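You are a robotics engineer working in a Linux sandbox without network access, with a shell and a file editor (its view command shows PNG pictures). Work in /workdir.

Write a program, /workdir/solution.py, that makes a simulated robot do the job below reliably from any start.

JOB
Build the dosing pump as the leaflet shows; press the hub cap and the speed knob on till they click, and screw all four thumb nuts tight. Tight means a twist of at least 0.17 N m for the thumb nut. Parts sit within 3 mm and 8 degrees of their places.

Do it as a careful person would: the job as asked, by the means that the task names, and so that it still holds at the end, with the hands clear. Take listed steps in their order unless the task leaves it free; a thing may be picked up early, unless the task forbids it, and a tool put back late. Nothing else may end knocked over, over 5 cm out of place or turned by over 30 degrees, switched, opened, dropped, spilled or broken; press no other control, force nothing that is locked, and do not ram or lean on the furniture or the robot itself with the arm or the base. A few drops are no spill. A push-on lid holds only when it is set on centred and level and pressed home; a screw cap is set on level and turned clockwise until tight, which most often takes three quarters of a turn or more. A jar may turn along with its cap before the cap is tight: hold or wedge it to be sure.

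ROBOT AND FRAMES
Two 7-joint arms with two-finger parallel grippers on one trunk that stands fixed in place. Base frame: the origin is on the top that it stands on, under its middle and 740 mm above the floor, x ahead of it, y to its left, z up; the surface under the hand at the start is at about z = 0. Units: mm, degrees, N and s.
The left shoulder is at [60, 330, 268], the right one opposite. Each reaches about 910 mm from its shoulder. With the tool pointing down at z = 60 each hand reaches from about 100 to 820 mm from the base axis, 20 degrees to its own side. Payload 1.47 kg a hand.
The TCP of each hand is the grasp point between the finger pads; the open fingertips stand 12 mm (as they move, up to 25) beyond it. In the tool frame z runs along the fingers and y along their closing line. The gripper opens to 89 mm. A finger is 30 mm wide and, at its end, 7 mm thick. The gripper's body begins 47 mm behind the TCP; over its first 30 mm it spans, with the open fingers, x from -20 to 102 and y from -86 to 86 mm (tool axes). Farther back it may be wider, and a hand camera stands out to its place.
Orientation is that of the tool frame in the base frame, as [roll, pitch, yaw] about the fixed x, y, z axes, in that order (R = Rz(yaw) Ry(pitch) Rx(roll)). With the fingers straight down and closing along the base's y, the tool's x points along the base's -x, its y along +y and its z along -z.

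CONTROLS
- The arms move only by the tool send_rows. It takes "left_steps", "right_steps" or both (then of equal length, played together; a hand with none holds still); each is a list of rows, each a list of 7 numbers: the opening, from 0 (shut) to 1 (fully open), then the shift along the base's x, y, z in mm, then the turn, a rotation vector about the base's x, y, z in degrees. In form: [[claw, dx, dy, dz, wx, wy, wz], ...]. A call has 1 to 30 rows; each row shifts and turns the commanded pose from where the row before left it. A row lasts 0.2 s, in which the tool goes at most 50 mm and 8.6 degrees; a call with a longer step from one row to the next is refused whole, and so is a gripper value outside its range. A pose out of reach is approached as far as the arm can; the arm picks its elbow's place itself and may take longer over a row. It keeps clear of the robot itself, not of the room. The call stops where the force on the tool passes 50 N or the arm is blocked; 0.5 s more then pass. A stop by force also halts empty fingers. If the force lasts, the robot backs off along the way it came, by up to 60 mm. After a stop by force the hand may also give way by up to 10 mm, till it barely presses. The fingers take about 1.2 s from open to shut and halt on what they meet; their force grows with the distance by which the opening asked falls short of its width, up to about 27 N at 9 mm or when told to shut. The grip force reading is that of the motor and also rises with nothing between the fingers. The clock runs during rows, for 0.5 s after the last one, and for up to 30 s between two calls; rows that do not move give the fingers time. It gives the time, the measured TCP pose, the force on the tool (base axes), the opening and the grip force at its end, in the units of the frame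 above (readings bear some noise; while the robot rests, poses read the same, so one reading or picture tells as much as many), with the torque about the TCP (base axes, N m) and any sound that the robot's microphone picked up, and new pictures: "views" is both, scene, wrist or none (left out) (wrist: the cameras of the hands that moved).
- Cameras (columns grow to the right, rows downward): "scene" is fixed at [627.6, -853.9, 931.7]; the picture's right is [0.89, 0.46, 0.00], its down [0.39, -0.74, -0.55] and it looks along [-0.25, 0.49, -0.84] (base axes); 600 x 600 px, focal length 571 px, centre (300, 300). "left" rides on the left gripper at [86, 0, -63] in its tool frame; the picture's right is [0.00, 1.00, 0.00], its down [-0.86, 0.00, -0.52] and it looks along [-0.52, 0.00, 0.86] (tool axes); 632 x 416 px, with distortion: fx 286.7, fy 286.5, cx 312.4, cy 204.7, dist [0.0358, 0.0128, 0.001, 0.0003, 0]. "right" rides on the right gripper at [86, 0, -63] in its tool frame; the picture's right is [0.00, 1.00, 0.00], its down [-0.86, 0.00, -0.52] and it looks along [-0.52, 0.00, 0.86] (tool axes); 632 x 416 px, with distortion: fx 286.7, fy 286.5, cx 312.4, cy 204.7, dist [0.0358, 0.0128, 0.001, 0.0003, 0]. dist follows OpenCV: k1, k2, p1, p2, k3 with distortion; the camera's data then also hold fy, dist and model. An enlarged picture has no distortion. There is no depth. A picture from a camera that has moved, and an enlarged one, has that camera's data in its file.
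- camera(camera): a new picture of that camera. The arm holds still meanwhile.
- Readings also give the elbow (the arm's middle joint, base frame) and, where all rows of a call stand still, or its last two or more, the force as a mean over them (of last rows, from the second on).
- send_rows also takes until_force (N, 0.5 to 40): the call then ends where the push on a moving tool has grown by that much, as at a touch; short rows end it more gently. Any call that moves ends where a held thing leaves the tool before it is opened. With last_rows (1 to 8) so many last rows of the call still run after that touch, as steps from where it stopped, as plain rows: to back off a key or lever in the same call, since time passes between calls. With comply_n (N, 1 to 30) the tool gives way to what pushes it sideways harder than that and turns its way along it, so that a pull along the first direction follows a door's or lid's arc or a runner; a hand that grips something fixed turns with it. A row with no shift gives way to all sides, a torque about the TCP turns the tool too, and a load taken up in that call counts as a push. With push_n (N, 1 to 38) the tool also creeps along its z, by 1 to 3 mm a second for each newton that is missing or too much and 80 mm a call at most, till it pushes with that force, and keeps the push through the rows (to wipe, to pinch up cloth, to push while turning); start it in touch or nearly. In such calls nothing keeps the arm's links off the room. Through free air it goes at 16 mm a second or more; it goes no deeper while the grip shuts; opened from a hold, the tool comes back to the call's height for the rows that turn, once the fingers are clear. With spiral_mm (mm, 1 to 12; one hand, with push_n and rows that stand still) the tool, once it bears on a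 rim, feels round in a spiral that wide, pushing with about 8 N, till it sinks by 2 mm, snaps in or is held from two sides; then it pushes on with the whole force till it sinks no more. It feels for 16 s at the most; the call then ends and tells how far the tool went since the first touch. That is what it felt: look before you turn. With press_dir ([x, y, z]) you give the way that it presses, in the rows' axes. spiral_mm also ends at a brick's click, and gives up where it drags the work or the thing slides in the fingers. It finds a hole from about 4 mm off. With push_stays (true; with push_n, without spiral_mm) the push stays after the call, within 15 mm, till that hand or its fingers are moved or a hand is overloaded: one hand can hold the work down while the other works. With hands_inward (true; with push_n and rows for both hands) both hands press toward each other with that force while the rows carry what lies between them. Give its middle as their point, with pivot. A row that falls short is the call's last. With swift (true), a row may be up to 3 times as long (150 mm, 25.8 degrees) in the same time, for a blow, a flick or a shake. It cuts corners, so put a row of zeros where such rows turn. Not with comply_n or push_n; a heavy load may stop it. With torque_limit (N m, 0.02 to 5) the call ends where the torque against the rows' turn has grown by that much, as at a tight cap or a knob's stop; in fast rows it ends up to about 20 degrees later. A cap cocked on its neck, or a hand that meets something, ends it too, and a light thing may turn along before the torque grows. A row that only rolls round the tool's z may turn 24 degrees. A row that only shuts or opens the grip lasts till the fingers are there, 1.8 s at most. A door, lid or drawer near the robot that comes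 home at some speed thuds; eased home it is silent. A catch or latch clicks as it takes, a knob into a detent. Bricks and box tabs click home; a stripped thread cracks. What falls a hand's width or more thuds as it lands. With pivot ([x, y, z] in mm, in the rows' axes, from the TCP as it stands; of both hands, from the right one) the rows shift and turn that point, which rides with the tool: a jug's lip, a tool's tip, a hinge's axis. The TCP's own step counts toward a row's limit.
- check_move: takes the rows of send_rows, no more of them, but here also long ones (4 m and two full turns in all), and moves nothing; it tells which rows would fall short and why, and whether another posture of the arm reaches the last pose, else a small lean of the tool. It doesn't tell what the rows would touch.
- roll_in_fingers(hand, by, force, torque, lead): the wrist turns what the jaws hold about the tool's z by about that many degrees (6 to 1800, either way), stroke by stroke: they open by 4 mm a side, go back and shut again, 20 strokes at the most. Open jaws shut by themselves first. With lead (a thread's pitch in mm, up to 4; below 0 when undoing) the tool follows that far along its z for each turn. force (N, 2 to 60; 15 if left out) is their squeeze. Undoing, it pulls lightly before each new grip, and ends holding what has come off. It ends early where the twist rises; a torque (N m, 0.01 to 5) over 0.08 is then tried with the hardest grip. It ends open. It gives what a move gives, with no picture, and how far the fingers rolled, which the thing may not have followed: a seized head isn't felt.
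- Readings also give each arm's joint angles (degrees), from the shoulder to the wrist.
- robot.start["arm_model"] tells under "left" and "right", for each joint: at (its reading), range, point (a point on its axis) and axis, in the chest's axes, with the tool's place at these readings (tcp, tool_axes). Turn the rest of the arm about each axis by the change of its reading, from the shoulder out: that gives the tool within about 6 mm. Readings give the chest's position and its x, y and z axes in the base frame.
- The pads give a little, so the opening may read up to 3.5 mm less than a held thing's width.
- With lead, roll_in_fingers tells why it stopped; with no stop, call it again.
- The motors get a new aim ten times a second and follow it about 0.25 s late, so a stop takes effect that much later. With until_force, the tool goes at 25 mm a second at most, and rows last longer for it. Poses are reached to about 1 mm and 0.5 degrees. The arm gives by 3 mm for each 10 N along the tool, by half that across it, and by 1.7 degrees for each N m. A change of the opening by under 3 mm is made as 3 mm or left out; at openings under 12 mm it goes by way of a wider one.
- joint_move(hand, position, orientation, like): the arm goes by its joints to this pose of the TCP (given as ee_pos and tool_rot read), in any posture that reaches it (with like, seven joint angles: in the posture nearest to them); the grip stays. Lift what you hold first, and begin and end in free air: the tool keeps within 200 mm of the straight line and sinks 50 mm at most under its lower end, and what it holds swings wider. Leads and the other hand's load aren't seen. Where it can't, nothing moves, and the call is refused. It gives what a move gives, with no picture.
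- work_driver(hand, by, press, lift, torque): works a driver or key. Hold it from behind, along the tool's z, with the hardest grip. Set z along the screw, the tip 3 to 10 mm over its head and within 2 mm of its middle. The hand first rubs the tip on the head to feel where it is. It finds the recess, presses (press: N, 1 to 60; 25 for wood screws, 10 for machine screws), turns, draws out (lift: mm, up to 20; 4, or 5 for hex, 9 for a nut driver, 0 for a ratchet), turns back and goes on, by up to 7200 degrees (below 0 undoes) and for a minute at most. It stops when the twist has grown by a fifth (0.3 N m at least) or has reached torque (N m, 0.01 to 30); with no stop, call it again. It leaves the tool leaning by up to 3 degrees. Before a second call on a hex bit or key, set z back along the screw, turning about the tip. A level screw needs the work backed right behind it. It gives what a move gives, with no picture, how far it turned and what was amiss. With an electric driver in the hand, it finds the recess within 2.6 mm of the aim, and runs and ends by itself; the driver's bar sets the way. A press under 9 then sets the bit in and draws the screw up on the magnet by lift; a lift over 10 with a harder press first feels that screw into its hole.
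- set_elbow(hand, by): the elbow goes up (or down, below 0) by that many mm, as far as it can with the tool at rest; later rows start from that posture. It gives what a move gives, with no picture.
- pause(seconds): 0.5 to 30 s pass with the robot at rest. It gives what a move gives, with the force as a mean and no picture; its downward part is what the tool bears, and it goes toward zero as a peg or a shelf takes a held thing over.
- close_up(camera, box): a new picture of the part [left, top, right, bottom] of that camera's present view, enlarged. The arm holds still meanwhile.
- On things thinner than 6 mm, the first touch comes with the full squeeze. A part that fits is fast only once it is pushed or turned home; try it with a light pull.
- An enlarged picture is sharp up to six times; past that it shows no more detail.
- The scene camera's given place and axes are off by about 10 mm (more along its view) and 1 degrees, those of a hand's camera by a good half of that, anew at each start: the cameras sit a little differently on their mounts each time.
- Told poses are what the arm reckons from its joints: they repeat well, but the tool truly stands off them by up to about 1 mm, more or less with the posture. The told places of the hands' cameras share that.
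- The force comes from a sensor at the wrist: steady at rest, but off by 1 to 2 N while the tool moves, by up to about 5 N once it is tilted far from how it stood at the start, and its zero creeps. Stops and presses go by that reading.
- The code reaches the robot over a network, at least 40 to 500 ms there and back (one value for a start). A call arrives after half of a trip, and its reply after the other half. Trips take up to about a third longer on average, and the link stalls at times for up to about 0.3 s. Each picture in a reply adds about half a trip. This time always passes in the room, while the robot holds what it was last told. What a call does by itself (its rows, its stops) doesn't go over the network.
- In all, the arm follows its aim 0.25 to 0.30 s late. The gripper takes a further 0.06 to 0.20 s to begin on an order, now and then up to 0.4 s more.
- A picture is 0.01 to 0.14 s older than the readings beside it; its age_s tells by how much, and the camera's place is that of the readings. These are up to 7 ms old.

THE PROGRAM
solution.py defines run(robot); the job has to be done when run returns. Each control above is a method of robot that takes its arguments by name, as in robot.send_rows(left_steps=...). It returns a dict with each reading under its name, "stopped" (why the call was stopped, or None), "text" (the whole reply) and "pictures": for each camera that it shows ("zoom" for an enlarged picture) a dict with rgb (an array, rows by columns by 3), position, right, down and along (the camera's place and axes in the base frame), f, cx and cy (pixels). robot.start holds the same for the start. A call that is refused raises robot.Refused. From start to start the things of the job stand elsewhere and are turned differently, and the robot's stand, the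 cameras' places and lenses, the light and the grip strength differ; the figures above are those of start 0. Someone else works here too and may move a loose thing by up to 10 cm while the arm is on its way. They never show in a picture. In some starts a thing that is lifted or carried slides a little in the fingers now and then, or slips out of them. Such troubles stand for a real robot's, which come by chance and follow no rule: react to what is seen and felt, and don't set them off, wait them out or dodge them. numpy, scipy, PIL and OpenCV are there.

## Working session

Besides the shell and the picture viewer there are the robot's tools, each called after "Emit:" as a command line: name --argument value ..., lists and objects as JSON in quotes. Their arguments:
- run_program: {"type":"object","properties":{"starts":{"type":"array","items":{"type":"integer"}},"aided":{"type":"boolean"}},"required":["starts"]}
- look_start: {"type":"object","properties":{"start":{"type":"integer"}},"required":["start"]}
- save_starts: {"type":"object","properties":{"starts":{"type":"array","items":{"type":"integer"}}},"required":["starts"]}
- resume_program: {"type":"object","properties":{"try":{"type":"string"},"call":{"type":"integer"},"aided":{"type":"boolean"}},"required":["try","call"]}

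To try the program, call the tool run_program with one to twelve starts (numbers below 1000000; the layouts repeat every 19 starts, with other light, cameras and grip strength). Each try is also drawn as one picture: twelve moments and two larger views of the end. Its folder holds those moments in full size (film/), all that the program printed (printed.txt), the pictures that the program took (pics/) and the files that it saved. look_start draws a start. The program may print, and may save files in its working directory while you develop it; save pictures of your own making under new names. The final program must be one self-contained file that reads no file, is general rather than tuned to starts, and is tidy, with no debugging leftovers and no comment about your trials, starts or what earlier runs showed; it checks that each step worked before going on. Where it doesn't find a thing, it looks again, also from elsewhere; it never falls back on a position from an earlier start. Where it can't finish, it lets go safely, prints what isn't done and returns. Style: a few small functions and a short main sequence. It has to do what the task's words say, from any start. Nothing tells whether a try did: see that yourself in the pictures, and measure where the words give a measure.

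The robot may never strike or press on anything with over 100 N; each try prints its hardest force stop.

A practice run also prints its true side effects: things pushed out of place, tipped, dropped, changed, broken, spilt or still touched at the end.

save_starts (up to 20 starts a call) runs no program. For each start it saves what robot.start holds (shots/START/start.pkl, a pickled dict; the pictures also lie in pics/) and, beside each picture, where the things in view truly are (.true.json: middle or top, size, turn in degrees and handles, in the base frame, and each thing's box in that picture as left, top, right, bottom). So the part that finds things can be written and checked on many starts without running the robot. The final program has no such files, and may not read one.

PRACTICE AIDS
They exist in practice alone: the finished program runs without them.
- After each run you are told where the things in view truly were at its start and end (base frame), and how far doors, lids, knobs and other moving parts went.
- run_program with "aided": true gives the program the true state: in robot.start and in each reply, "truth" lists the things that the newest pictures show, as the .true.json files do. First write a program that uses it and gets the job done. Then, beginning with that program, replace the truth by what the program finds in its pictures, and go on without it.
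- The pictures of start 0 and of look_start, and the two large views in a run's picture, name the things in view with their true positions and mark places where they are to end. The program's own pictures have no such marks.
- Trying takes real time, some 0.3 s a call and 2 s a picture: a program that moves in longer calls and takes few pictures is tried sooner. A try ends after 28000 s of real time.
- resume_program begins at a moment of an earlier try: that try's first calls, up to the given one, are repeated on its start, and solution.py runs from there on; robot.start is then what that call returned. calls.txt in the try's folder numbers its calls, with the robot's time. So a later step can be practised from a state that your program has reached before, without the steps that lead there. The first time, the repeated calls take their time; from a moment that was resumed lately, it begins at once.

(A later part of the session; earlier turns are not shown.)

View /workdir/w/m1.png

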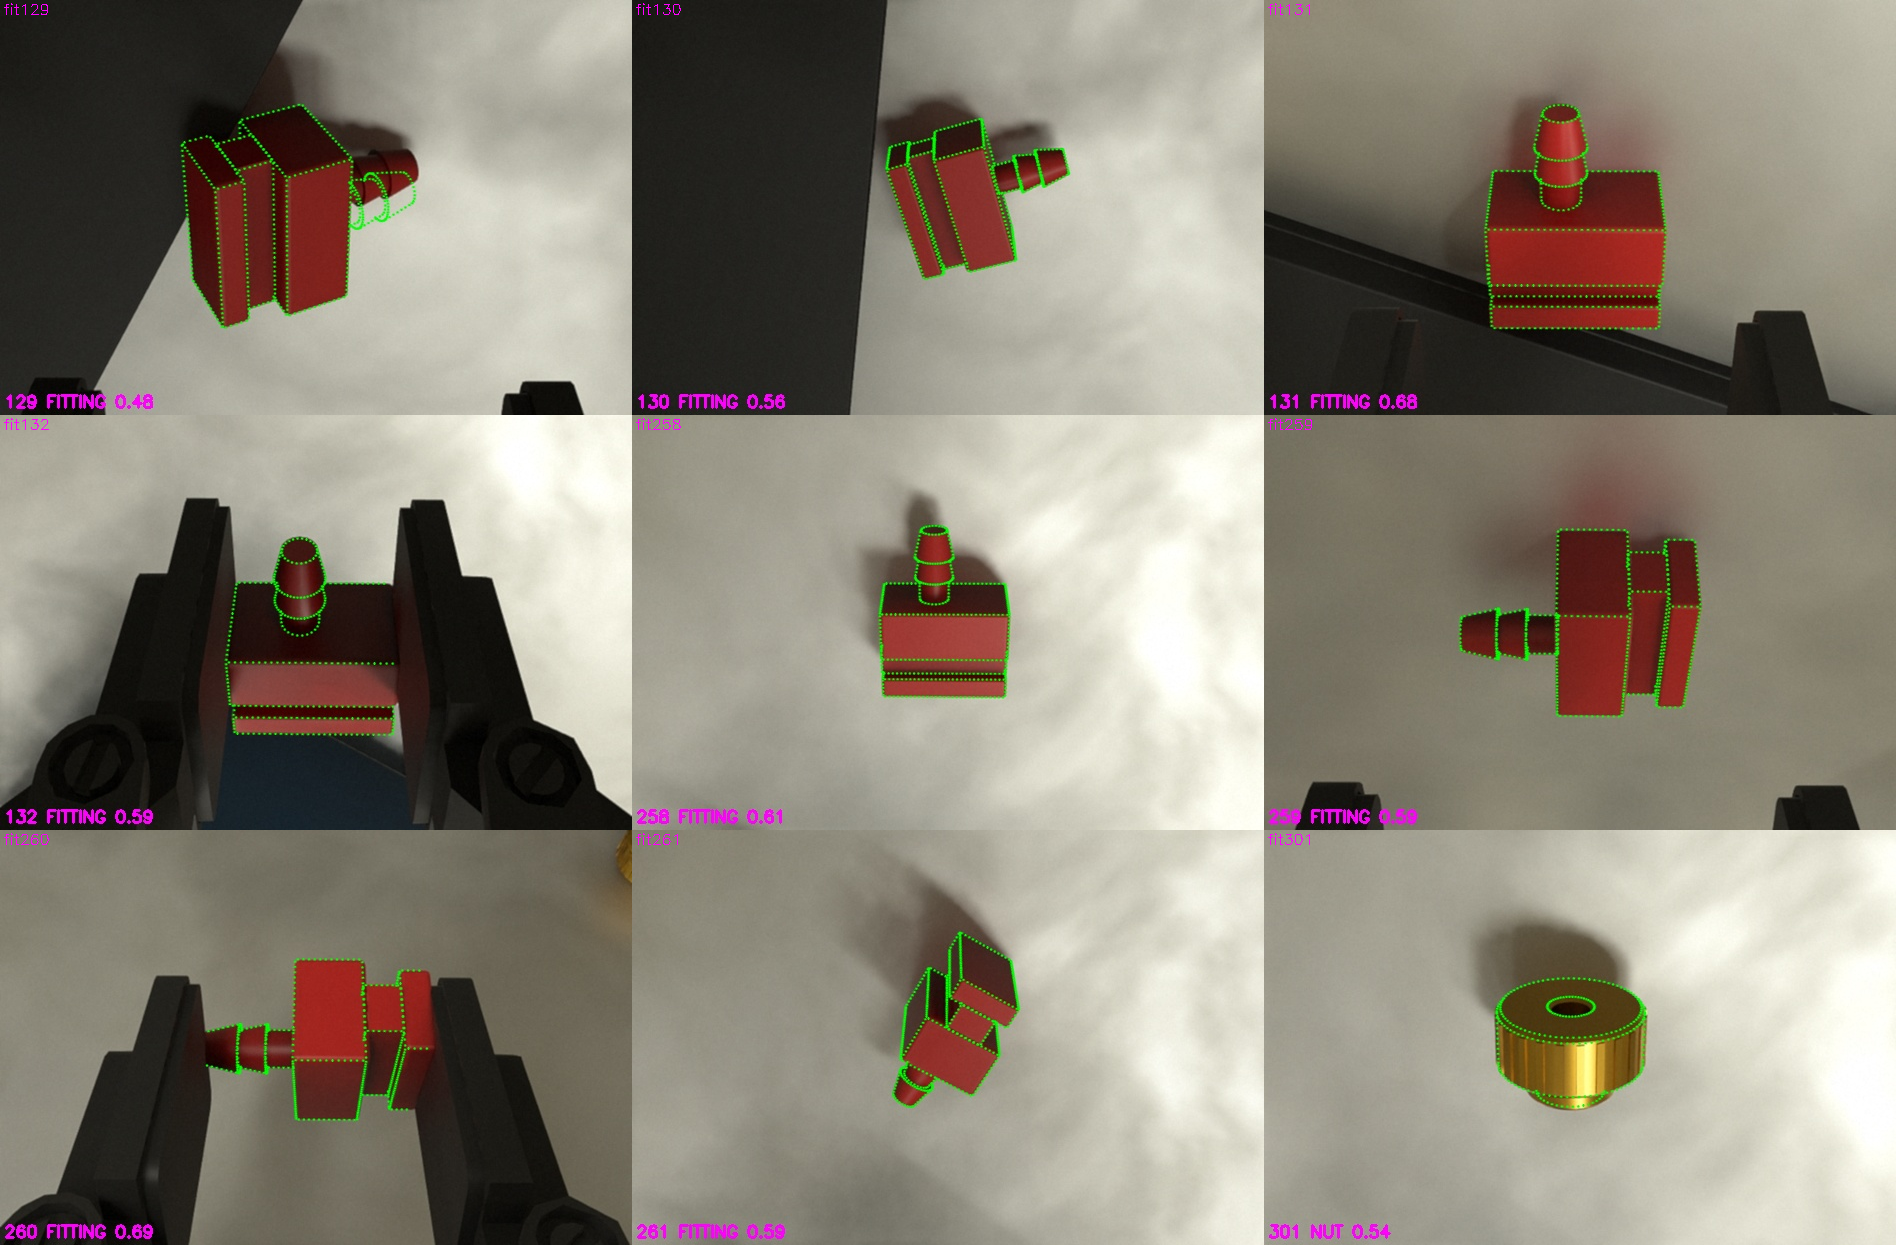

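```bash
cd /workdir && wc -l src/*.py && cat src/a_geometry.py src/b_vision.py src/c_models.py
```

```text
  188 src/a_geometry.py
  178 src/b_vision.py
   91 src/c_models.py
   97 src/d_survey.py
  191 src/e_hand.py
   78 src/f_kinds.py
   76 src/g_bench.py
  161 src/h_find.py
  196 src/i_handle.py
  172 src/j_build.py
 1428 total
"""Builds the dosing pump with the right arm, guided by the camera on its hand.

Each part is a small geometric model that is fitted to the edges in the pictures: where it lies,
how it sits in the fingers, and whether it has reached its seat. Units are mm, degrees and N.
"""
import itertools
from contextlib import suppress
from dataclasses import dataclass
from functools import lru_cache

import cv2
import numpy as np
from numpy.linalg import inv, norm
from scipy.optimize import least_squares
from scipy.spatial import ConvexHull
from scipy.spatial.transform import Rotation


class Trouble(Exception):
    """A step did not work."""


class Lost(Trouble):
    """A part is nowhere to be seen."""


class OutOfReach(Trouble):
    """The hand has no free way to where it should go."""


# ---------------------------------------------------------------- poses (4 x 4 matrices)

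X, Y, Z = np.eye(3)


def frame(position=(0, 0, 0), turn=(0, 0, 0)):
    pose = np.eye(4)
    pose[:3, :3] = Rotation.from_rotvec(np.array(turn, float), degrees=True).as_matrix()
    pose[:3, 3] = position
    return pose


def at(x=0, y=0, z=0, yaw=0):
    return frame((x, y, z), yaw * Z)


def apply(pose, points):
    return np.asarray(points, float) @ pose[:3, :3].T + pose[:3, 3]


def nudged(pose, shift=(0, 0, 0), turn=(0, 0, 0)):
    """The pose shifted, and turned about its own origin, along the base's axes."""
    return frame(pose[:3, 3] + shift, turn) @ frame(-pose[:3, 3]) @ pose


def turn_between(start, end):
    return Rotation.from_matrix(end[:3, :3] @ start[:3, :3].T).as_rotvec(degrees=True)


def move_between(start, end):
    return np.r_[(end - start)[:3, 3], turn_between(start, end)]


def heading(vector):
    return np.degrees(np.arctan2(vector[1], vector[0]))


def polar(radius, angle, z=0):
    return np.array([radius * np.cos(np.radians(angle)), radius * np.sin(np.radians(angle)), z])


def wrap(angle, period=360):
    return (angle + period / 2) % period - period / 2


def lean(pose):
    return np.degrees(np.arccos(np.clip(pose[2, 2], -1, 1)))


def unit(vectors):
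    return vectors / (norm(vectors, axis=-1, keepdims=True) + 1e-12)


# ---------------------------------------------------------------- shapes

def circle(radius, z=0, x=0, y=0):
    count = 24 if radius < 6 else 40
    return np.array([polar(radius, angle, z) + (x, y, 0) for angle in np.arange(count) * 360 / count])


def lathe(*profile, x=0, y=0):
    return np.vstack([circle(radius, z, x, y) for radius, z in profile])


def rectangle(xs, ys, z):
    return np.array([(xs[i], ys[j], z) for i, j in ((0, 0), (1, 0), (1, 1), (0, 1))], float)


def box(xs, ys, zs):
    return np.vstack([rectangle(xs, ys, z) for z in zs])


def rounded_square(half, radius, z):
    return np.array([polar((half - radius) * 2 ** .5, corner, z) + polar(radius, corner + step)
                     for corner in (45, 135, 225, 315) for step in (-45, -27, -9, 9, 27, 45)])


def triangle(side, tip, z):
    """A triangle with cut corners, from the distances of its sides and tips; one tip is at +x."""
    half = (2 * side - tip) / 3 ** .5
    return np.vstack([apply(at(yaw=yaw), [(tip, -half, z), (tip, half, z)]) for yaw in (0, 120, 240)])


def ball(points):
    middle = (points.min(0) + points.max(0)) / 2
    return middle, norm(points - middle, axis=1).max()


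def surface_points(hull, spacing):
    """Points spread over a convex hull."""
    points = []
    for corners in hull.points[hull.simplices]:
        count = int(np.ceil(norm(corners - np.roll(corners, 1, 0), axis=1).max() / spacing))
        shares = [(i, j, count - i - j) for i in range(count + 1) for j in range(count + 1 - i)]
        points.append(np.array(shares) @ corners / count)
    points = np.vstack([hull.points] + points)
    return points[np.unique((points / spacing * 1.5).round(), axis=0, return_index=True)[1]]


class Shape:
    """Convex solids, and closed rims that lie on their top or bottom faces."""

    def __init__(self, solids, top_rims=(), bottom_rims=(), spacing=1.0):
        self.corners = np.vstack(solids)
        self.middle, self.radius = ball(self.corners)
        self.balls = [ball(solid) for solid in solids]
        self.planes, self.skins, edges = [], [], []
        for solid in solids:
            hull = ConvexHull(solid)
            self.planes.append(np.unique(hull.equations.round(5), axis=0))
            self.skins.append(surface_points(hull, max(4, 2 * spacing)))
            normals = hull.equations[:, :3]
            for face, (corners, neighbours) in enumerate(zip(hull.simplices, hull.neighbors)):
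                for k, other in enumerate(neighbours):
                    bend = normals[face] @ normals[other]
                    if face < other and bend < .9999:
                        ends = solid[np.delete(corners, k)]
                        edges.append((*ends, normals[face], normals[other], bend < .9))
        for rims, normal in ((top_rims, Z), (bottom_rims, -Z)):
            edges += [(a, b, normal, normal, True) for rim in rims for a, b in zip(rim, np.roll(rim, 1, 0))]
        pieces = []
        for a, b, *faces in edges:
            count = int(np.ceil(norm(b - a) / spacing))
            pieces += [(a + (b - a) * (k + .5) / count, (b - a) / count, *faces) for k in range(count)]
        self.points, self.spans, self.left, self.right, self.sharp = map(np.array, zip(*pieces))

    def hides(self, pose, points, eye):
        """Tells for each point whether the shape stands between it and the eye."""
        points, eye = apply(inv(pose), points), apply(inv(pose), eye)
        hidden, rays = np.zeros(len(points), bool), unit(points - eye)
        for planes, (middle, radius) in zip(self.planes, self.balls):
            near = norm(np.cross(middle - eye, rays), axis=1) < radius
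            start = points[near] @ planes[:, :3].T + planes[:, 3] + .25
            rate = planes[:, :3] @ eye + planes[:, 3] + .25 - start + 1e-9
            crossing = -start / rate
            hidden[near] |= np.where(rate < 0, crossing, 0).max(1) < np.where(rate > 0, crossing, 1).min(1)
        return hidden

    def outline(self, pose, view):
        """The edge pieces that the view shows: their points, directions and lengths."""
        sight = apply(inv(pose), view.eye) - self.points
        left, right = (self.left * sight).sum(1) > 0, (self.right * sight).sum(1) > 0
        drawn = (left != right) | (self.sharp & left)
        points, spans = apply(pose, self.points[drawn]), self.spans[drawn] @ pose[:3, :3].T
        keep = view.shows(points)
        if len(self.planes) > 1:
            keep &= ~self.hides(pose, points, view.eye)
        points, spans = points[keep], spans[keep]
        return points, unit(spans), norm(np.cross(spans, unit(points - view.eye)), axis=1)

    def foot(self, pose):
        return apply(pose, self.corners)[:, 2].min()

    def rested(self, attitude, place):
        """The pose with this attitude in which the shape's middle stands over the place, its foot on it."""
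        pose = nudged(attitude, place - apply(attitude, self.middle))
        return nudged(pose, (place[2] - self.foot(pose)) * Z)


# ---------------------------------------------------------------- seeing

def told_pose(picture):
    pose = frame(picture['position'])
    axes = np.column_stack([picture['right'], picture['down'], picture['along']])
    pose[:3, :3] = Rotation.from_matrix(axes).as_matrix()
    return pose


class View:
    """A picture from a camera at a pose. Screens are the (shape, pose) pairs that hide things in it."""

    def __init__(self, picture, pose, screens=()):
        self.picture, self.pose, self.screens, self.blurred = picture, pose, list(screens), {}
        self.eye = pose[:3, 3]
        self.size = np.array(picture['rgb'].shape[1::-1])
        self.focal, self.centre = picture['f'], np.array([picture['cx'], picture['cy']])

    def remounted(self, mount):
        return View(self.picture, told_pose(self.picture) @ mount, self.screens)

    def stretch(self, flat):
        k1, k2 = self.picture.get('dist', (0, 0))[:2]
        square = np.minimum((flat ** 2).sum(-1, keepdims=True), 3)
        return 1 + k1 * square + k2 * square ** 2

    def project(self, points):
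        local = apply(inv(self.pose), points)
        flat = local[..., :2] / np.maximum(local[..., 2:], 1e-3)
        return flat * self.stretch(flat) * self.focal + self.centre

    def rays(self, pixels):
        flat = bent = (np.asarray(pixels, float) - self.centre) / self.focal
        for _ in range(6):
            flat = bent / self.stretch(flat)
        return unit(flat @ self.pose[:3, :2].T + self.pose[:3, 2])

    def drop(self, rays, z):
        """Where rays from the eye meet the level z."""
        return self.eye + rays * (z - self.eye[2]) / np.minimum(rays[..., 2:], -1e-3)

    def pixel(self, point):
        """The size of a pixel at that point."""
        return max((point - self.eye) @ self.pose[:3, 2], 1) / self.focal

    def inside(self, points):
        pixels = self.project(points)
        return ((pixels > 3) & (pixels < self.size - 3)).all(-1)

    def shows(self, points):
        seen = self.inside(points)
        for shape, pose in self.screens:
            seen[seen] = ~shape.hides(pose, points[seen], self.eye)
        return seen

    def uncovered(self, things, margin):
        """A mask of the picture without what these (shape, pose) pairs cover, grown by a margin in pixels."""
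        mask = np.ones(self.size[::-1], np.uint8)
        for shape, pose in things:
            for skin in shape.skins:
                points = apply(pose, skin)
                local = apply(inv(self.pose), points)
                points = points[norm(local[:, :2], axis=1) < 4 * local[:, 2]]
                if len(points) > 2:
                    cv2.fillConvexPoly(mask, cv2.convexHull(self.project(points).astype(np.int32)), 0)
        return cv2.erode(mask, np.ones((2 * margin + 1,) * 2, np.uint8), borderValue=0)

    def sample(self, grid, step):
        """The colours at a two-dimensional grid of points, smoothed to suit their spacing."""
        blur = round(max(.7, .6 * step / self.pixel(grid.reshape(-1, 3).mean(0))) * 3) / 3
        if blur not in self.blurred:
            self.blurred[blur] = cv2.GaussianBlur(self.picture['rgb'].astype(np.float32), (0, 0), blur)
        pixels = (self.project(grid) - .5).astype(np.float32)
        return cv2.remap(self.blurred[blur], pixels, None, cv2.INTER_LINEAR, borderMode=cv2.BORDER_REPLICATE)


def level_grid(centre, half, step):
    """Points on the level of the centre; x runs along the rows, y down the columns."""
    count = int(half / step)
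    y, x = np.mgrid[-count:count + 1, -count:count + 1] * step
    return np.dstack([x, y, 0 * x]) + centre


def edge_field(colours):
    """For each pixel the edge's doubled direction, with a length that levels off at 1."""
    dx, dy = (cv2.Sobel(colours, cv2.CV_32F, *order, scale=1 / 8) for order in ((1, 0), (0, 1)))
    size = np.sqrt((dx * dx + dy * dy).sum(2, keepdims=True))
    return np.dstack([(dy * dy - dx * dx).sum(2), -2 * (dx * dy).sum(2)]) / (size * (size + 8) + 1e-6)


def correlate(edges, cells, directions, lengths, count):
    """Slides an outline, given in cells from its middle, over an edge field; gives the best score and shift."""
    angles = 2 * np.arctan2(directions[:, 1], directions[:, 0])
    cells = np.clip(cells.round().astype(int) + count, 0, 2 * count)
    template = np.zeros((2 * count + 1, 2 * count + 1, 2), np.float32)
    np.add.at(template, (cells[:, 1], cells[:, 0]), np.c_[np.cos(angles), np.sin(angles)] * lengths[:, None])
    scores = cv2.matchTemplate(edges, template, cv2.TM_CCORR) / np.sqrt(lengths.sum() + 1)
    _, score, _, cell = cv2.minMaxLoc(scores)
    return score, np.append(np.array(cell) - len(scores) // 2, 0)


def search(shape, guesses, view, reach):
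    """Slides each guessed pose sideways over the picture; gives the slid poses, the best match first."""
    centre = apply(guesses[0], shape.middle)
    step = max(view.pixel(centre), (min(shape.radius, 30) + reach) / 130)
    half = 1.4 * shape.radius
    edges = edge_field(view.sample(level_grid(centre, half + reach, step), step))
    matches = []
    for guess in guesses:
        points, directions, lengths = shape.outline(guess, view)
        flat, ahead = (view.drop(p - view.eye, centre[2]) - centre for p in (points, points + directions))
        score, shift = correlate(edges, flat[:, :2] / step, ahead - flat, lengths, int(half / step))
        matches.append((score, nudged(guess, shift * step)))
    return [pose for _, pose in sorted(matches, key=lambda match: -match[0])]


def edges_across(view, points, normals, reach):
    """The offsets and strengths of the picture's edges along a short line through each point."""
    step = max(view.pixel(points.mean(0)), reach / 10)
    count = int(np.ceil(reach / step)) + 3
    offsets = np.arange(-count, count + 1) * step
    colours = view.sample(points[:, None] + offsets[:, None] * normals[:, None], step)
    slope = norm(colours[:, 2:] - colours[:, :-2], axis=2) / 2
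    before, here, after = slope[:, :-2], slope[:, 1:-1], slope[:, 2:]
    peak = (here >= before) & (here > after)
    fine = np.where(peak, (after - before) / (2 * (2 * here - before - after) + 1e-6), 0)
    return offsets[2:-2] + fine * step, peak * here ** 2 / (here ** 2 + 16), step


@dataclass
class Fit:
    pose: np.ndarray
    share: float  # how much of the expected outline was found
    length: float  # how long that outline is

    @property
    def merit(self):
        return self.share * self.length ** .25


def refine(shape, pose, views, leeway, reach=1.5):
    """Fits the pose to the edges. Leeway holds the likely shifts and turns as rows of six numbers."""
    leeway = np.diag(leeway) if np.ndim(leeway) == 1 else np.array(leeway)
    total, share, length = np.zeros(len(leeway)), 0, 0
    for span in (reach, reach / 2, .5, .3):
        middle, found = apply(pose, shape.middle), []
        for view in views:
            points, directions, lengths = shape.outline(pose, view)
            if len(points) > 5:
                normals = unit(np.cross(directions, points - view.eye))
                rates = np.c_[normals, np.radians(np.cross(points - middle, normals))] @ leeway.T
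                found.append((rates, lengths, *edges_across(view, points, normals, 2 * span)))
        if not found:
            return Fit(pose, 0, 0)
        change, length = np.zeros(len(leeway)), sum(entry[1].sum() for entry in found)
        for _ in range(6):
            matrix, pull, share = np.eye(len(leeway)), -total, 0
            for rates, lengths, offsets, strengths, step in found:
                width = max(span / 2, .7 * step)
                near = strengths * np.exp(-.5 * ((offsets - (rates @ change)[:, None]) / width) ** 2)
                aim = (near * offsets).sum(1) / (near.sum(1) + 1e-9)
                weights = near.max(1) * lengths
                share += weights.sum() / length
                matrix = matrix + rates.T @ (rates * weights[:, None]) / width ** 2 / 8
                pull = pull + rates.T @ (aim * weights) / width ** 2 / 8
            change = np.linalg.solve(matrix, pull)
        total += change
        move = change @ leeway
        pose = frame(middle + move[:3], move[3:]) @ frame(-middle) @ pose
    return Fit(pose, share, length)


def locate(shape, guesses, view, reach, leeway):
    """The best fit that any of the guessed poses leads to."""
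    fits = [refine(shape, pose, [view], leeway) for pose in search(shape, guesses, view, reach)[:6]]
    return max(fits, key=lambda fit: fit.merit)


# ---------------------------------------------------------------- the pump; a part's origin is at its foot

DECK, SHAFT_TOP, STUD_TOP, DIAL_TOP = 62, 112, 138, 76  # heights on the motor, whose origin is under the shaft
DIAL_X, SLOT_X, BOARD = 94, 17.85, 12
PITCH, TIGHT = 1, .24  # of a thumb nut: mm a turn, and N m with a margin over the 0.17 asked for
STUDS = [(40, 40), (-40, 40), (-40, -40), (40, -40)]
PIN_PLACES = [tuple(polar(21, angle)[:2]) for angle in (90, 210, 330)]


def stud(x=0, y=0):
    return lathe((3, 120), (3, STUD_TOP - 1), (2, STUD_TOP), x=x, y=y)


def disc(height, bore, through):
    top, foot = ([triangle(4.6, 7.05, z)] + [circle(bore, z, x, y) for x, y in PIN_PLACES] for z in (height, 0))
    return Shape([lathe((28.9, 0), (28.9, height))], top, foot if through else foot[:1])


def plate(height):
    return np.vstack([rounded_square(49.9, 6, z) for z in (0, height)])


def stud_holes(z):
    return [circle(3.65, z, x, y) for x, y in STUDS]


def slot_rim(x):
    half = [(4.85, -50), (4.85, -46.1), (7.85, -46.1), (7.85, -39.6), (4.85, -39.6), (4.85, -31)]
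    return np.array([(x + dx, y, 56) for dx, y in half + [(-dx, y) for dx, y in half[::-1]]])


def barb(*profile):
    return apply(frame((0, 0, 12.2), 90 * X), lathe(*profile))


TICKS = [apply(at(DIAL_X, 0, DECK, angle), rectangle((17.85, 22.15), (-.5, .5), 0)) for angle in range(-30, 211, 30)]
MARKS = [rectangle((x - 8.1, x + 8.1), (-58.6, -51.4), DECK) for x in (-18, 18)]
DIAL_SHAFT = lathe((3, DECK), (3, DIAL_TOP - 1), (2, DIAL_TOP), x=DIAL_X)
DRIVE_SHAFT = np.vstack([triangle(4, 6.7, DECK), triangle(4, 6.7, SHAFT_TOP - .4), triangle(3.65, 6.5, SHAFT_TOP)])
MOTOR = Shape([box((-63.5, 123.5), (-61, 61), (0, DECK)), DRIVE_SHAFT, DIAL_SHAFT]
              + [lathe((3, DECK), (3, STUD_TOP), x=x, y=y) for x, y in STUDS], TICKS + MARKS, spacing=2)
LANDMARKS = Shape([stud(x, y) for x, y in STUDS] + [DIAL_SHAFT], TICKS + MARKS)
DIAL = Shape([DIAL_SHAFT], TICKS)
SHAFT = Shape([DRIVE_SHAFT])
STUD = Shape([stud()])
WASHER = Shape([lathe((14.45, 0), (15.05, .6), (15.05, 3.4), (14.45, 4))], [circle(7.75, 4)], [circle(7.75, 0)])
DRIVE, KEEPER = disc(9, 4.45, False), disc(7, 4.75, True)
PIN = Shape([lathe((2.8, 0), (4, 1.2), (4, 34.8), (2.8, 36))])
ROLLER = Shape([lathe((8.4, 0), (9, .6), (9, 19.4), (8.4, 20))], [circle(5, 20)], [circle(5, 0)])
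CAP = Shape([lathe((10.5, 0), (11, .5), (11, 12), (10, 13))], [], [circle(7.3, 0)])
HOUSING = Shape([plate(56)], [circle(33.5, 56), slot_rim(-SLOT_X), slot_rim(SLOT_X)] + stud_holes(56),
                [circle(33.5, 0)] + stud_holes(0), spacing=2)
FITTING = Shape([box((-8.8, 8.8), (-5.6, 5.6), (.3, 28.9)), box((-4, 4), (5.6, 11.7), (0, 29)),
                 box((-6.8, 6.8), (11.7, 16.4), (.3, 28.9)), barb((3.3, 5.6), (3.3, 10.8)),
                 barb((4.3, 10.8), (3.3, 15.7)), barb((4.3, 15.7), (2.9, 21.8))])
COVER = Shape([plate(5), lathe((11, 5), (11, 18.8), (9.7, 20))], stud_holes(5), spacing=2)
NUT = Shape([lathe((12.5, 5.5), (12.5, 15.25), (11.9, 16)), lathe((6, 0), (6, 5.5))], [circle(4, 16)], [circle(4, 0)])
KNOB = Shape([lathe((14, 0), (14, 16.5), (12.5, 18))], [], [circle(3.6, 0)])
TRAY = Shape([box((-115, 115), (-105, 105), (0, BOARD))], spacing=4)
MAT = Shape([box((-90, 90), (-120, 120), (0, BOARD))], spacing=4)
LEAFLET = Shape([np.vstack([rectangle((-212, 212), (0, 160), 0), rectangle((-212, 212), (150, 160), 260)])], spacing=8)


# ---------------------------------------------------------------- the robot and its room

BASE = np.array([60., -330., 0.])  # the right arm's foot
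TABLE = at(yaw=-45)  # x runs along the table's front edge, y toward the wall
TRUNK = Shape([lathe((52, 0), (52, 95)), box((-120, 73), (-30, 30), (90, 112)), lathe((25, 100), (25, 700))], spacing=6)
ARM_FOOT = Shape([lathe((65, 0), (65, 12)), lathe((48, 12), (48, 170)), box((-100, 0), (-30, 30), (0, 80))], spacing=6)
WALL = Shape([box((0, 1100), (520, 540), (0, 700))], spacing=20)


def on_table(points):
    along, back, _ = np.moveaxis(apply(inv(TABLE), points), -1, 0)
    return (abs(along - 520) < 540) & (abs(back - 95) < 335) & (norm((points - BASE)[..., :2], axis=-1) < 860)


def finger_reach(width):
    """How far the fingertips stand beyond the TCP at this opening."""
    return np.sqrt(55 ** 2 - (width / 2 - 9) ** 2) - 29.9


@lru_cache
def fingers(width):
    """The fingers and their links in the tool's frame, a little oversize."""
    tip, inner = finger_reach(width) + 1.5, width / 2 - .7
    one = [np.vstack([rectangle((-17, 17), (inner, inner + thick), tip - back) for back, thick in ((0, 9), (46, 20))]),
           np.vstack([rectangle((-20, 20), (inner, inner + thick), tip - back) for back, thick in ((38, 40), (90, 60))])]
    return Shape(one + [solid * (1, -1, 1) for solid in one], spacing=8)
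```

```bash
cd /workdir && cat src/d_survey.py src/e_hand.py src/f_kinds.py
```

```text
# ---------------------------------------------------------------- finding things in the overview pictures

OVERVIEW_MIDDLE, OVERVIEW_HALF = np.array([350., -335., 0.]), 620


def raised_points(views):
    """Printed features that two views share and that lie above the table."""
    sift, features, points = cv2.SIFT_create(1200, contrastThreshold=.025), [], []
    for view in views:
        grey = cv2.cvtColor(view.picture['rgb'], cv2.COLOR_RGB2GRAY)
        keys, looks = sift.detectAndCompute(grey, view.uncovered(view.screens, 6))
        if keys:
            features.append((view.eye, view.rays([key.pt for key in keys]), unit(looks)))
    for (eye, rays, looks), (other_eye, other_rays, other_looks) in itertools.combinations(features, 2):
        baseline = other_eye - eye
        likeness = looks @ other_looks.T * (abs(unit(np.cross(rays, baseline)) @ other_rays.T) < .015)
        partners = likeness.argmax(1)
        normals = np.cross(rays, other_rays[partners])
        depths = (np.cross(baseline, other_rays[partners]) * normals).sum(1) / ((normals ** 2).sum(1) + 1e-9)
        sure = (likeness.max(1) > .85) & (likeness.argmax(0)[partners] == np.arange(len(rays))) & (depths > 120)
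        points += [point for point in (eye + rays * depths[:, None])[sure] if 15 < point[2] < 265]
    points = np.reshape(points, (-1, 3))
    return points[np.unique((points / (20, 20, 200)).round(), axis=0, return_index=True)[1]]


def find_leaflet(views):
    """The leaflet's pose: the leaning plane that holds the most raised features."""
    points, planes = raised_points(views), []
    for yaw in range(-90, 1):
        along, back, up = apply(at(yaw=-yaw), points).T
        feet = back - up * np.tan(np.radians(30))
        planes += [(along[abs(feet - foot) < 4], yaw, foot) for foot in feet]
    along, yaw, foot = max(planes, key=lambda plane: len(plane[0]), default=((), 0, 0))
    if len(along) < 10:
        raise Trouble('the leaflet was not found')
    guesses = [at(yaw=yaw) @ at(np.median(along) + shift, foot) for shift in range(-140, 141, 10)]
    return max((refine(LEAFLET, guess, views, [6, 3, 0, 0, 0, 1], 5) for guess in guesses),
               key=lambda fit: fit.share * fit.length).pose


def mosaic(views, known, z, step, measure):
    """A measure of the colours in all views, laid onto the level z, without what the known things cover."""
    grid = level_grid(OVERVIEW_MIDDLE + z * Z, OVERVIEW_HALF, step)
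    total, weights = 0, 1e-4
    for view in views:
        pixels = view.project(grid).astype(np.float32)
        free = cv2.remap(view.uncovered(view.screens + known, 3), pixels, None, cv2.INTER_NEAREST)
        weight = (free * unit(view.eye - grid)[..., 2] ** 12)[..., None]
        total, weights = total + weight * np.atleast_3d(measure(view.sample(grid, step))), weights + weight
    return (total / weights * on_table(grid)[..., None]).astype(np.float32), grid


def find_large(shape, z, foot, views, known, period=360):
    """The likeliest pose of a large thing, by the edges of its face at the height z over its foot."""
    step = shape.radius / 40
    edges, _ = mosaic(views, known, foot + z, step, edge_field)
    face = shape.sharp & (abs(shape.points[:, 2] - z) < .1)
    matches = []
    for yaw in np.arange(0, period, 3):
        pose = at(yaw=yaw) @ frame(-shape.middle * (1, 1, 0))
        spans = apply(at(yaw=yaw), shape.spans[face])
        score, shift = correlate(edges, apply(pose, shape.points[face])[:, :2] / step, spans, norm(spans, axis=1), 40)
        matches.append((score, nudged(pose, OVERVIEW_MIDDLE + shift * step + foot * Z)))
    return refine(shape, max(matches, key=lambda match: match[0])[1], views, [4, 4, 0, 0, 0, 3], 4).pose


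def peaks(score, grid, least, count):
    """The grid's points with the highest scores, at least 22 mm apart."""
    spots = []
    while score.max() > least and len(spots) < count:
        spots.append(grid.reshape(-1, 3)[score.argmax()])
        score = score * (norm(grid - spots[-1], axis=2) > 22)
    return spots


def painted(colours, paint):
    """1 where white-balanced colours have this paint: a range of hues, or None for something small and dark."""
    hue, saturation, value = cv2.split(cv2.cvtColor(colours.astype(np.float32), cv2.COLOR_RGB2HSV))
    if paint is None:
        surround = cv2.morphologyEx(value, cv2.MORPH_CLOSE, np.ones((31, 31)))
        return ((value < .5 * surround) & (saturation < .35)).astype(np.float32)
    return ((abs(wrap(hue - np.mean(paint))) < np.ptp(paint) / 2) & (saturation > .33) & (value > 25)).astype(np.float32)


def painted_spots(views, known, z, paint, balance):
    share, grid = mosaic(views, known, z, 2, lambda colours: painted(colours * balance, paint))
    return peaks(cv2.GaussianBlur(share, (0, 0), 3), grid, .15, 12)


def outlined_spots(views, known, z):
    """Places with closed outlines that belong to nothing known, the clearest first."""
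    edges, grid = mosaic(views, known, z, 1.3, edge_field)
    edges *= np.maximum(1 - .3 / (norm(edges, axis=2, keepdims=True) + 1e-6), 0)
    all_edges, straight = (cv2.GaussianBlur(part, (0, 0), 6) for part in (norm(edges, axis=2), edges))
    return peaks(all_edges - norm(straight, axis=2), grid, .005, 20)


# ---------------------------------------------------------------- the hand

GAP = 3  # between an open finger and the part


def tool_pose(position, yaw, tilt=0):
    """The fingers point down with the camera behind the yaw's direction; a tilt swings them to its side."""
    return frame(position, yaw * Z) @ frame(turn=(tilt + 180) * Y)


def backed(pose, distance):
    return pose @ at(z=-distance)


def raised(pose, distance):
    return nudged(pose, distance * Z)


def wrist(pose):
    """Where the wrist is, seen from the arm's foot, and how far it is rolled; 180 is the middle of its range."""
    place = backed(pose, 300)[:3, 3] - BASE
    return norm(place[:2]), heading(place), (heading(pose[:, 1]) - 90 - heading(place)) % 360


def strain(pose):
    """How awkward a pose is for the arm."""
    radius, _, roll = wrist(pose)
    return (abs(roll - 180) / 130) ** 6 + max(0, 215 - radius, radius - 700) / 8


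def hand_boxes(width):
    """The room that the hand takes while it opens from this width: x from, x to, |y| from, |y| to, z up to."""
    tip, inner, outer = max(finger_reach(width), finger_reach(width + 2 * GAP)), width / 2, width / 2 + GAP
    finger = [(15, 7.5, 0), (8.5, 14, 8), (14, 20, 37), (14, 33, 49), (7, 50, 58)]
    body = [(-20, 20, 0, 52, -47), (0, 102, 0, 24, -47), (-42, 42, 0, 55, -77), (-70, 70, 0, 70, -210)]
    return [(-half, half, inner, outer + thick, tip - back) for half, thick, back in finger] + body


def clearance(points, pose, boxes, ahead=0):
    """The least sideways gap between the points and the hand as it goes that far ahead along its z."""
    corners = [(x, side * y, z) for *xs, _, y, z in boxes for x in xs for side in (-1, 1)]
    if apply(pose, corners)[:, 2].min() < 0:
        return -1
    x, y, z = apply(inv(pose), points).T
    near = (abs(x) < 130) & (abs(y) < 120) & (z > -380)
    x, y, z = x[near], abs(y[near]), z[near]
    return min(np.max([x0 - x, x - x1, y0 - y, y - y1], axis=0)[z < end + ahead].min(initial=25)
               for x0, x1, y0, y1, end in boxes)


def swing(start, goal, height, ramp=.25, spacing=22):
    """Poses from start to goal that go round the arm's foot, by way of a height."""
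    (_, start_angle, start_roll), (_, goal_angle, goal_roll) = wrist(start), wrist(goal)
    yaw = wrap(goal_angle - start_angle) + goal_roll - start_roll
    tipping = turn_between(start, nudged(goal, turn=-yaw * Z))
    a, b = start[:3, 3] - BASE, goal[:3, 3] - BASE
    sweep = wrap(heading(b) - heading(a))
    steps = max(norm(b - a) + abs(np.radians(sweep)) * 100, (abs(yaw) + norm(tipping)) * 5) / spacing
    stages = [(0, a[2]), (ramp, height), (1 - ramp, height), (1, b[2])]
    path = []
    for first, last in zip(np.array(stages), np.array(stages[1:])):
        count = int(np.ceil(np.hypot((last[0] - first[0]) * steps, (last[1] - first[1]) / spacing)))
        for share, z in np.linspace(first, last, count + 1)[1:]:
            pose = nudged(nudged(start, turn=tipping * share), turn=yaw * share * Z)
            pose[:3, 3] = BASE + polar(np.interp(share, (0, 1), (norm(a[:2]), norm(b[:2]))), heading(a) + sweep * share, z)
            path.append(pose)
    return path[:-1] + [goal]


class Hand:
    """The right hand and its camera. Its pose is as measured; rows go on from its aim."""

    def __init__(self, robot):
        self.robot, self.claw, self.mount, self.aim, self.heard = robot, 1., np.eye(4), np.eye(4), ''
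        self.read(robot.start)
        self.aim, self.lens = self.pose, robot.start['pictures']['right']
        self.camera = inv(self.pose) @ told_pose(self.lens)

    def read(self, reply):
        """Takes in a reply. A small miss of the aim is mostly the arm's jitter; a large one means it has moved."""
        self.pose = frame(reply['right_ee_pos'])
        self.pose[:3, :3] = Rotation.from_euler('xyz', reply['right_tool_rot'], degrees=True).as_matrix()
        self.width, self.force = reply['right_width'], np.array(reply['right_ft_force'])
        self.heard += str(reply.get('heard') or '')
        miss = move_between(self.aim, self.pose)
        self.aim = nudged(self.aim, *np.split(miss * np.where(abs(miss) > 1.2, 1, .25), 2))
        return reply['stopped']

    def rows(self, path, step, turn):
        rows = []
        for start, end in zip([self.aim] + path, path):
            move = move_between(start, end)
            count = int(max(norm(move[:3]) / step, norm(move[3:]) / turn)) + 1
            rows += [[self.claw, *(move / count).tolist()]] * count
        return rows

    def send(self, rows, **options):
        """Plays the rows; gives the reason if they were stopped."""
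        for first in range(0, len(rows), 30):
            for row in rows[first:first + 30]:
                self.aim = nudged(self.aim, row[1:4], row[4:])
            stopped = self.read(self.robot.send_rows(right_steps=rows[first:first + 30], **options))
            if stopped:
                return stopped
        return None

    def stay(self, count, **options):
        return self.send([[self.claw] + [0.] * 6] * count, **options)

    def follow(self, path, step=48):
        stopped = self.send(self.rows(path, step, 8.4))
        if not stopped and 1.5 < abs(move_between(self.pose, path[-1])).max() < 12:
            stopped = self.send(self.rows(path[-1:], step, 8.4))
        if stopped or abs(move_between(self.pose, path[-1])).max() > 5:
            raise Trouble(f'the arm {stopped or "fell short"}')

    def lift(self, distance):
        """Goes straight up, or back along the fingers if they reach in toward the arm's foot."""
        back = backed if self.aim[2, 0] < -.1 else raised
        self.follow([back(self.aim, distance / 4), back(self.aim, distance)], 20)

    def feel(self, goal, step, force):
        """Goes straight to the goal, or until it meets something, and eases off; gives the distance left."""
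        stopped = self.send(self.rows([goal], step, 1.5), until_force=force)
        left = norm(self.pose[:3, 3] - goal[:3, 3])
        if not stopped and left > 1.5 and norm(self.force) > 3:
            self.aim = goal
            self.send(self.rows([self.pose], 10, 1.5))
        return left

    def sink(self, z, step, force):
        """Feels straight down to a height; gives the height that is left."""
        self.feel(raised(self.aim, z - self.aim[2, 3]), step, force)
        return self.pose[2, 3] - z

    def grip(self, width):
        self.claw = float(np.clip(width / 88.8, 0, 1))
        self.stay(2)

    def roll(self, turns, torque):
        """Screws down what is between the fingers and leaves them open; tells whether it has come tight."""
        left, tight = turns * 360, False
        while left > 30 and not tight:
            reply = self.robot.roll_in_fingers(hand='right', by=min(left, 1800), force=20, torque=torque, lead=PITCH)
            self.read(reply)
            self.aim, self.claw = self.pose, self.width / 88.8
            left, tight = left - max(reply['fingers rolled'], 120), 'rose to the torque' in reply['text']
        return tight

    def unwind(self):
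        """Goes up and takes a plain posture, in which the wrist can roll far either way."""
        bearing = heading(self.pose[:3, 3] - BASE)
        rest = tool_pose(BASE + polar(380, bearing, 340), bearing + 180)
        with suppress(Trouble):
            self.lift(max(300 - self.pose[2, 3], 0))
        with suppress(self.robot.Refused):
            angles = Rotation.from_matrix(rest[:3, :3]).as_euler('xyz', degrees=True)
            self.read(self.robot.joint_move(hand='right', position=rest[:3, 3].tolist(), orientation=angles.tolist(),
                                            like=[float(bearing), -15, 0, 110, 0, 95, 0]))
        self.aim = self.pose

    def reaches(self, path):
        rows = self.rows(path[::-1 - len(path) // 25][::-1], 2000, 170)
        return 'short' not in self.robot.check_move(right_steps=rows)['text']

    def foresee(self, pose, screens=()):
        """The view that the camera would have from this pose of the tool."""
        return View(self.lens, pose @ self.camera @ self.mount, screens)

    def look(self, point=None, radius=None, screens=()):
        """A new picture, enlarged around a point if one is given."""
        if point is None:
            picture = self.robot.camera(camera='right')['pictures']['right']
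        else:
            whole = self.foresee(self.pose)
            half = np.clip(radius / whole.pixel(point), 36, 200)
            middle = np.clip(whole.project(point), half, whole.size - half)
            area = [int(value) for value in (*(middle - half), *(middle + half))]
            picture = self.robot.close_up(camera='right', box=area)['pictures']['zoom']
        return View(picture, told_pose(picture) @ self.mount, [(fingers(round(self.width)), self.pose), *screens])


def park_left_arm(robot):
    place, rows = np.array(robot.start['left_ee_pos'], float), []
    for goal in (np.array([*place[:2], max(place[2], 400)]), np.array([230, 170, 560])):
        count = int(norm(goal - place) / 45) + 1
        rows += [[1., *((goal - place) / count).tolist(), 0., 0., 0.]] * count
        place = goal
    robot.send_rows(left_steps=rows)


# ---------------------------------------------------------------- the kinds of parts and how they are gripped

ROUND = range(0, 360, 15)


@dataclass
class Grip:
    pose: np.ndarray  # of the tool, in the part's frame
    width: float
    cost: float = 0


def grips(width, tips, yaws=(0,), offsets=((0, 0),), cost=0):
    """Grips from above with the fingertips at these heights; those listed first are preferred."""
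    return [Grip(at(yaw=yaw) @ tool_pose((x, y, tip + finger_reach(width)), 0), width, cost + .4 * i + .3 * j)
            for i, tip in enumerate(tips) for j, (x, y) in enumerate(offsets) for yaw in yaws]


@dataclass(eq=False)
class Kind:
    name: str
    shape: Shape
    grips: list
    turns: tuple = ROUND  # the turns about its axis that leave it looking the same
    paint: tuple = ()  # its range of hues; None for black
    count: int = 1
    two_way: bool = False  # either end may be up
    face: float = 0  # on a large part, the height of the face by which it is found
    stand: float = 0  # the height of its foot where it is laid out
    tray_places: tuple = ()

    def attitudes(self):
        """The ways in which it can rest on a table."""
        period = 360 // len(self.turns)
        yaws = [0] if self.turns is ROUND else range(0, period, 6)
        tips = [0] if self.two_way or self.face else [0, 180]
        poses = [at(yaw=yaw) @ frame(turn=tip * X) for tip in tips for yaw in yaws]
        if np.ptp(self.shape.corners[:, 2]) > 10 and not self.face:
            sides = [90 * X] if self.turns is ROUND else [-90 * X, 90 * Y, -90 * Y]
            poses += [at(yaw=yaw) @ frame(turn=side) for side in sides for yaw in range(0, 180 if self.two_way else 360, 10)]
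        return poses


@dataclass(eq=False)
class Thing:
    shape: Shape
    pose: np.ndarray
    kind: Kind = None

    @property
    def middle(self):
        return apply(self.pose, self.shape.middle)


BESIDE = ((0, 0), (5, 0), (-5, 0))
THIRDS, DISC_YAWS = (0, 120, 240), range(0, 120, 15)
FITTING_GRIPS = [Grip(tool_pose((0, -10, tip + finger_reach(17.6)), yaw), 17.6, cost)
                 for tip, cost in ((9, 0), (15, .5)) for yaw in (90, 270)]
WALL_GRIPS = [Grip(at(yaw=yaw) @ tool_pose((0, 40, 44 + finger_reach(20)), turn), 20)
              for yaw in (0, 90, 270) for turn in (0, 180)]
YELLOW = (30, 75)

THRUST_WASHER = Kind('thrust washer', WASHER, grips(30, (-.8, .5)), two_way=True, stand=20, tray_places=[(70, 55)])
DRIVE_DISC = Kind('drive disc', DRIVE, grips(58, (0, 1.5), DISC_YAWS), THIRDS, None, stand=20, tray_places=[(-75, 55)])
ROLLER_PIN = Kind('roller pin', PIN, grips(8, (20,), offsets=BESIDE), count=3, two_way=True,
                  stand=4, tray_places=[(-75, -15), (-25, -15), (25, -15)])
YELLOW_ROLLER = Kind('roller', ROLLER, grips(18, (6, 13.5), offsets=BESIDE), paint=YELLOW, count=3, two_way=True)
KEEPER_DISC = Kind('keeper disc', KEEPER, grips(58, (1.2,), DISC_YAWS), THIRDS, (8, 34), stand=20, tray_places=[(0, 55)])
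HUB_CAP = Kind('hub cap', CAP, grips(22, (4,), offsets=BESIDE), paint=(85, 170))
TRACK_HOUSING = Kind('track housing', HOUSING, WALL_GRIPS, (0,), face=56)
INLET = Kind('inlet fitting', FITTING, FITTING_GRIPS, (0,), (185, 235))
OUTLET = Kind('outlet fitting', FITTING, FITTING_GRIPS, (0,), (-20, 12))
PUMP_COVER = Kind('cover', COVER, grips(22, (7,), range(0, 90, 15)), (0, 90, 180, 270), face=5, stand=20)
THUMB_NUT = Kind('thumb nut', NUT, grips(25, (5,), offsets=BESIDE), paint=YELLOW, count=4)
SPEED_KNOB = Kind('speed knob', KNOB, grips(28, (4, 9), offsets=BESIDE), paint=None)
KINDS = [TRACK_HOUSING, PUMP_COVER, KEEPER_DISC, DRIVE_DISC, THRUST_WASHER, ROLLER_PIN,
         HUB_CAP, THUMB_NUT, YELLOW_ROLLER, INLET, OUTLET, SPEED_KNOB]
```

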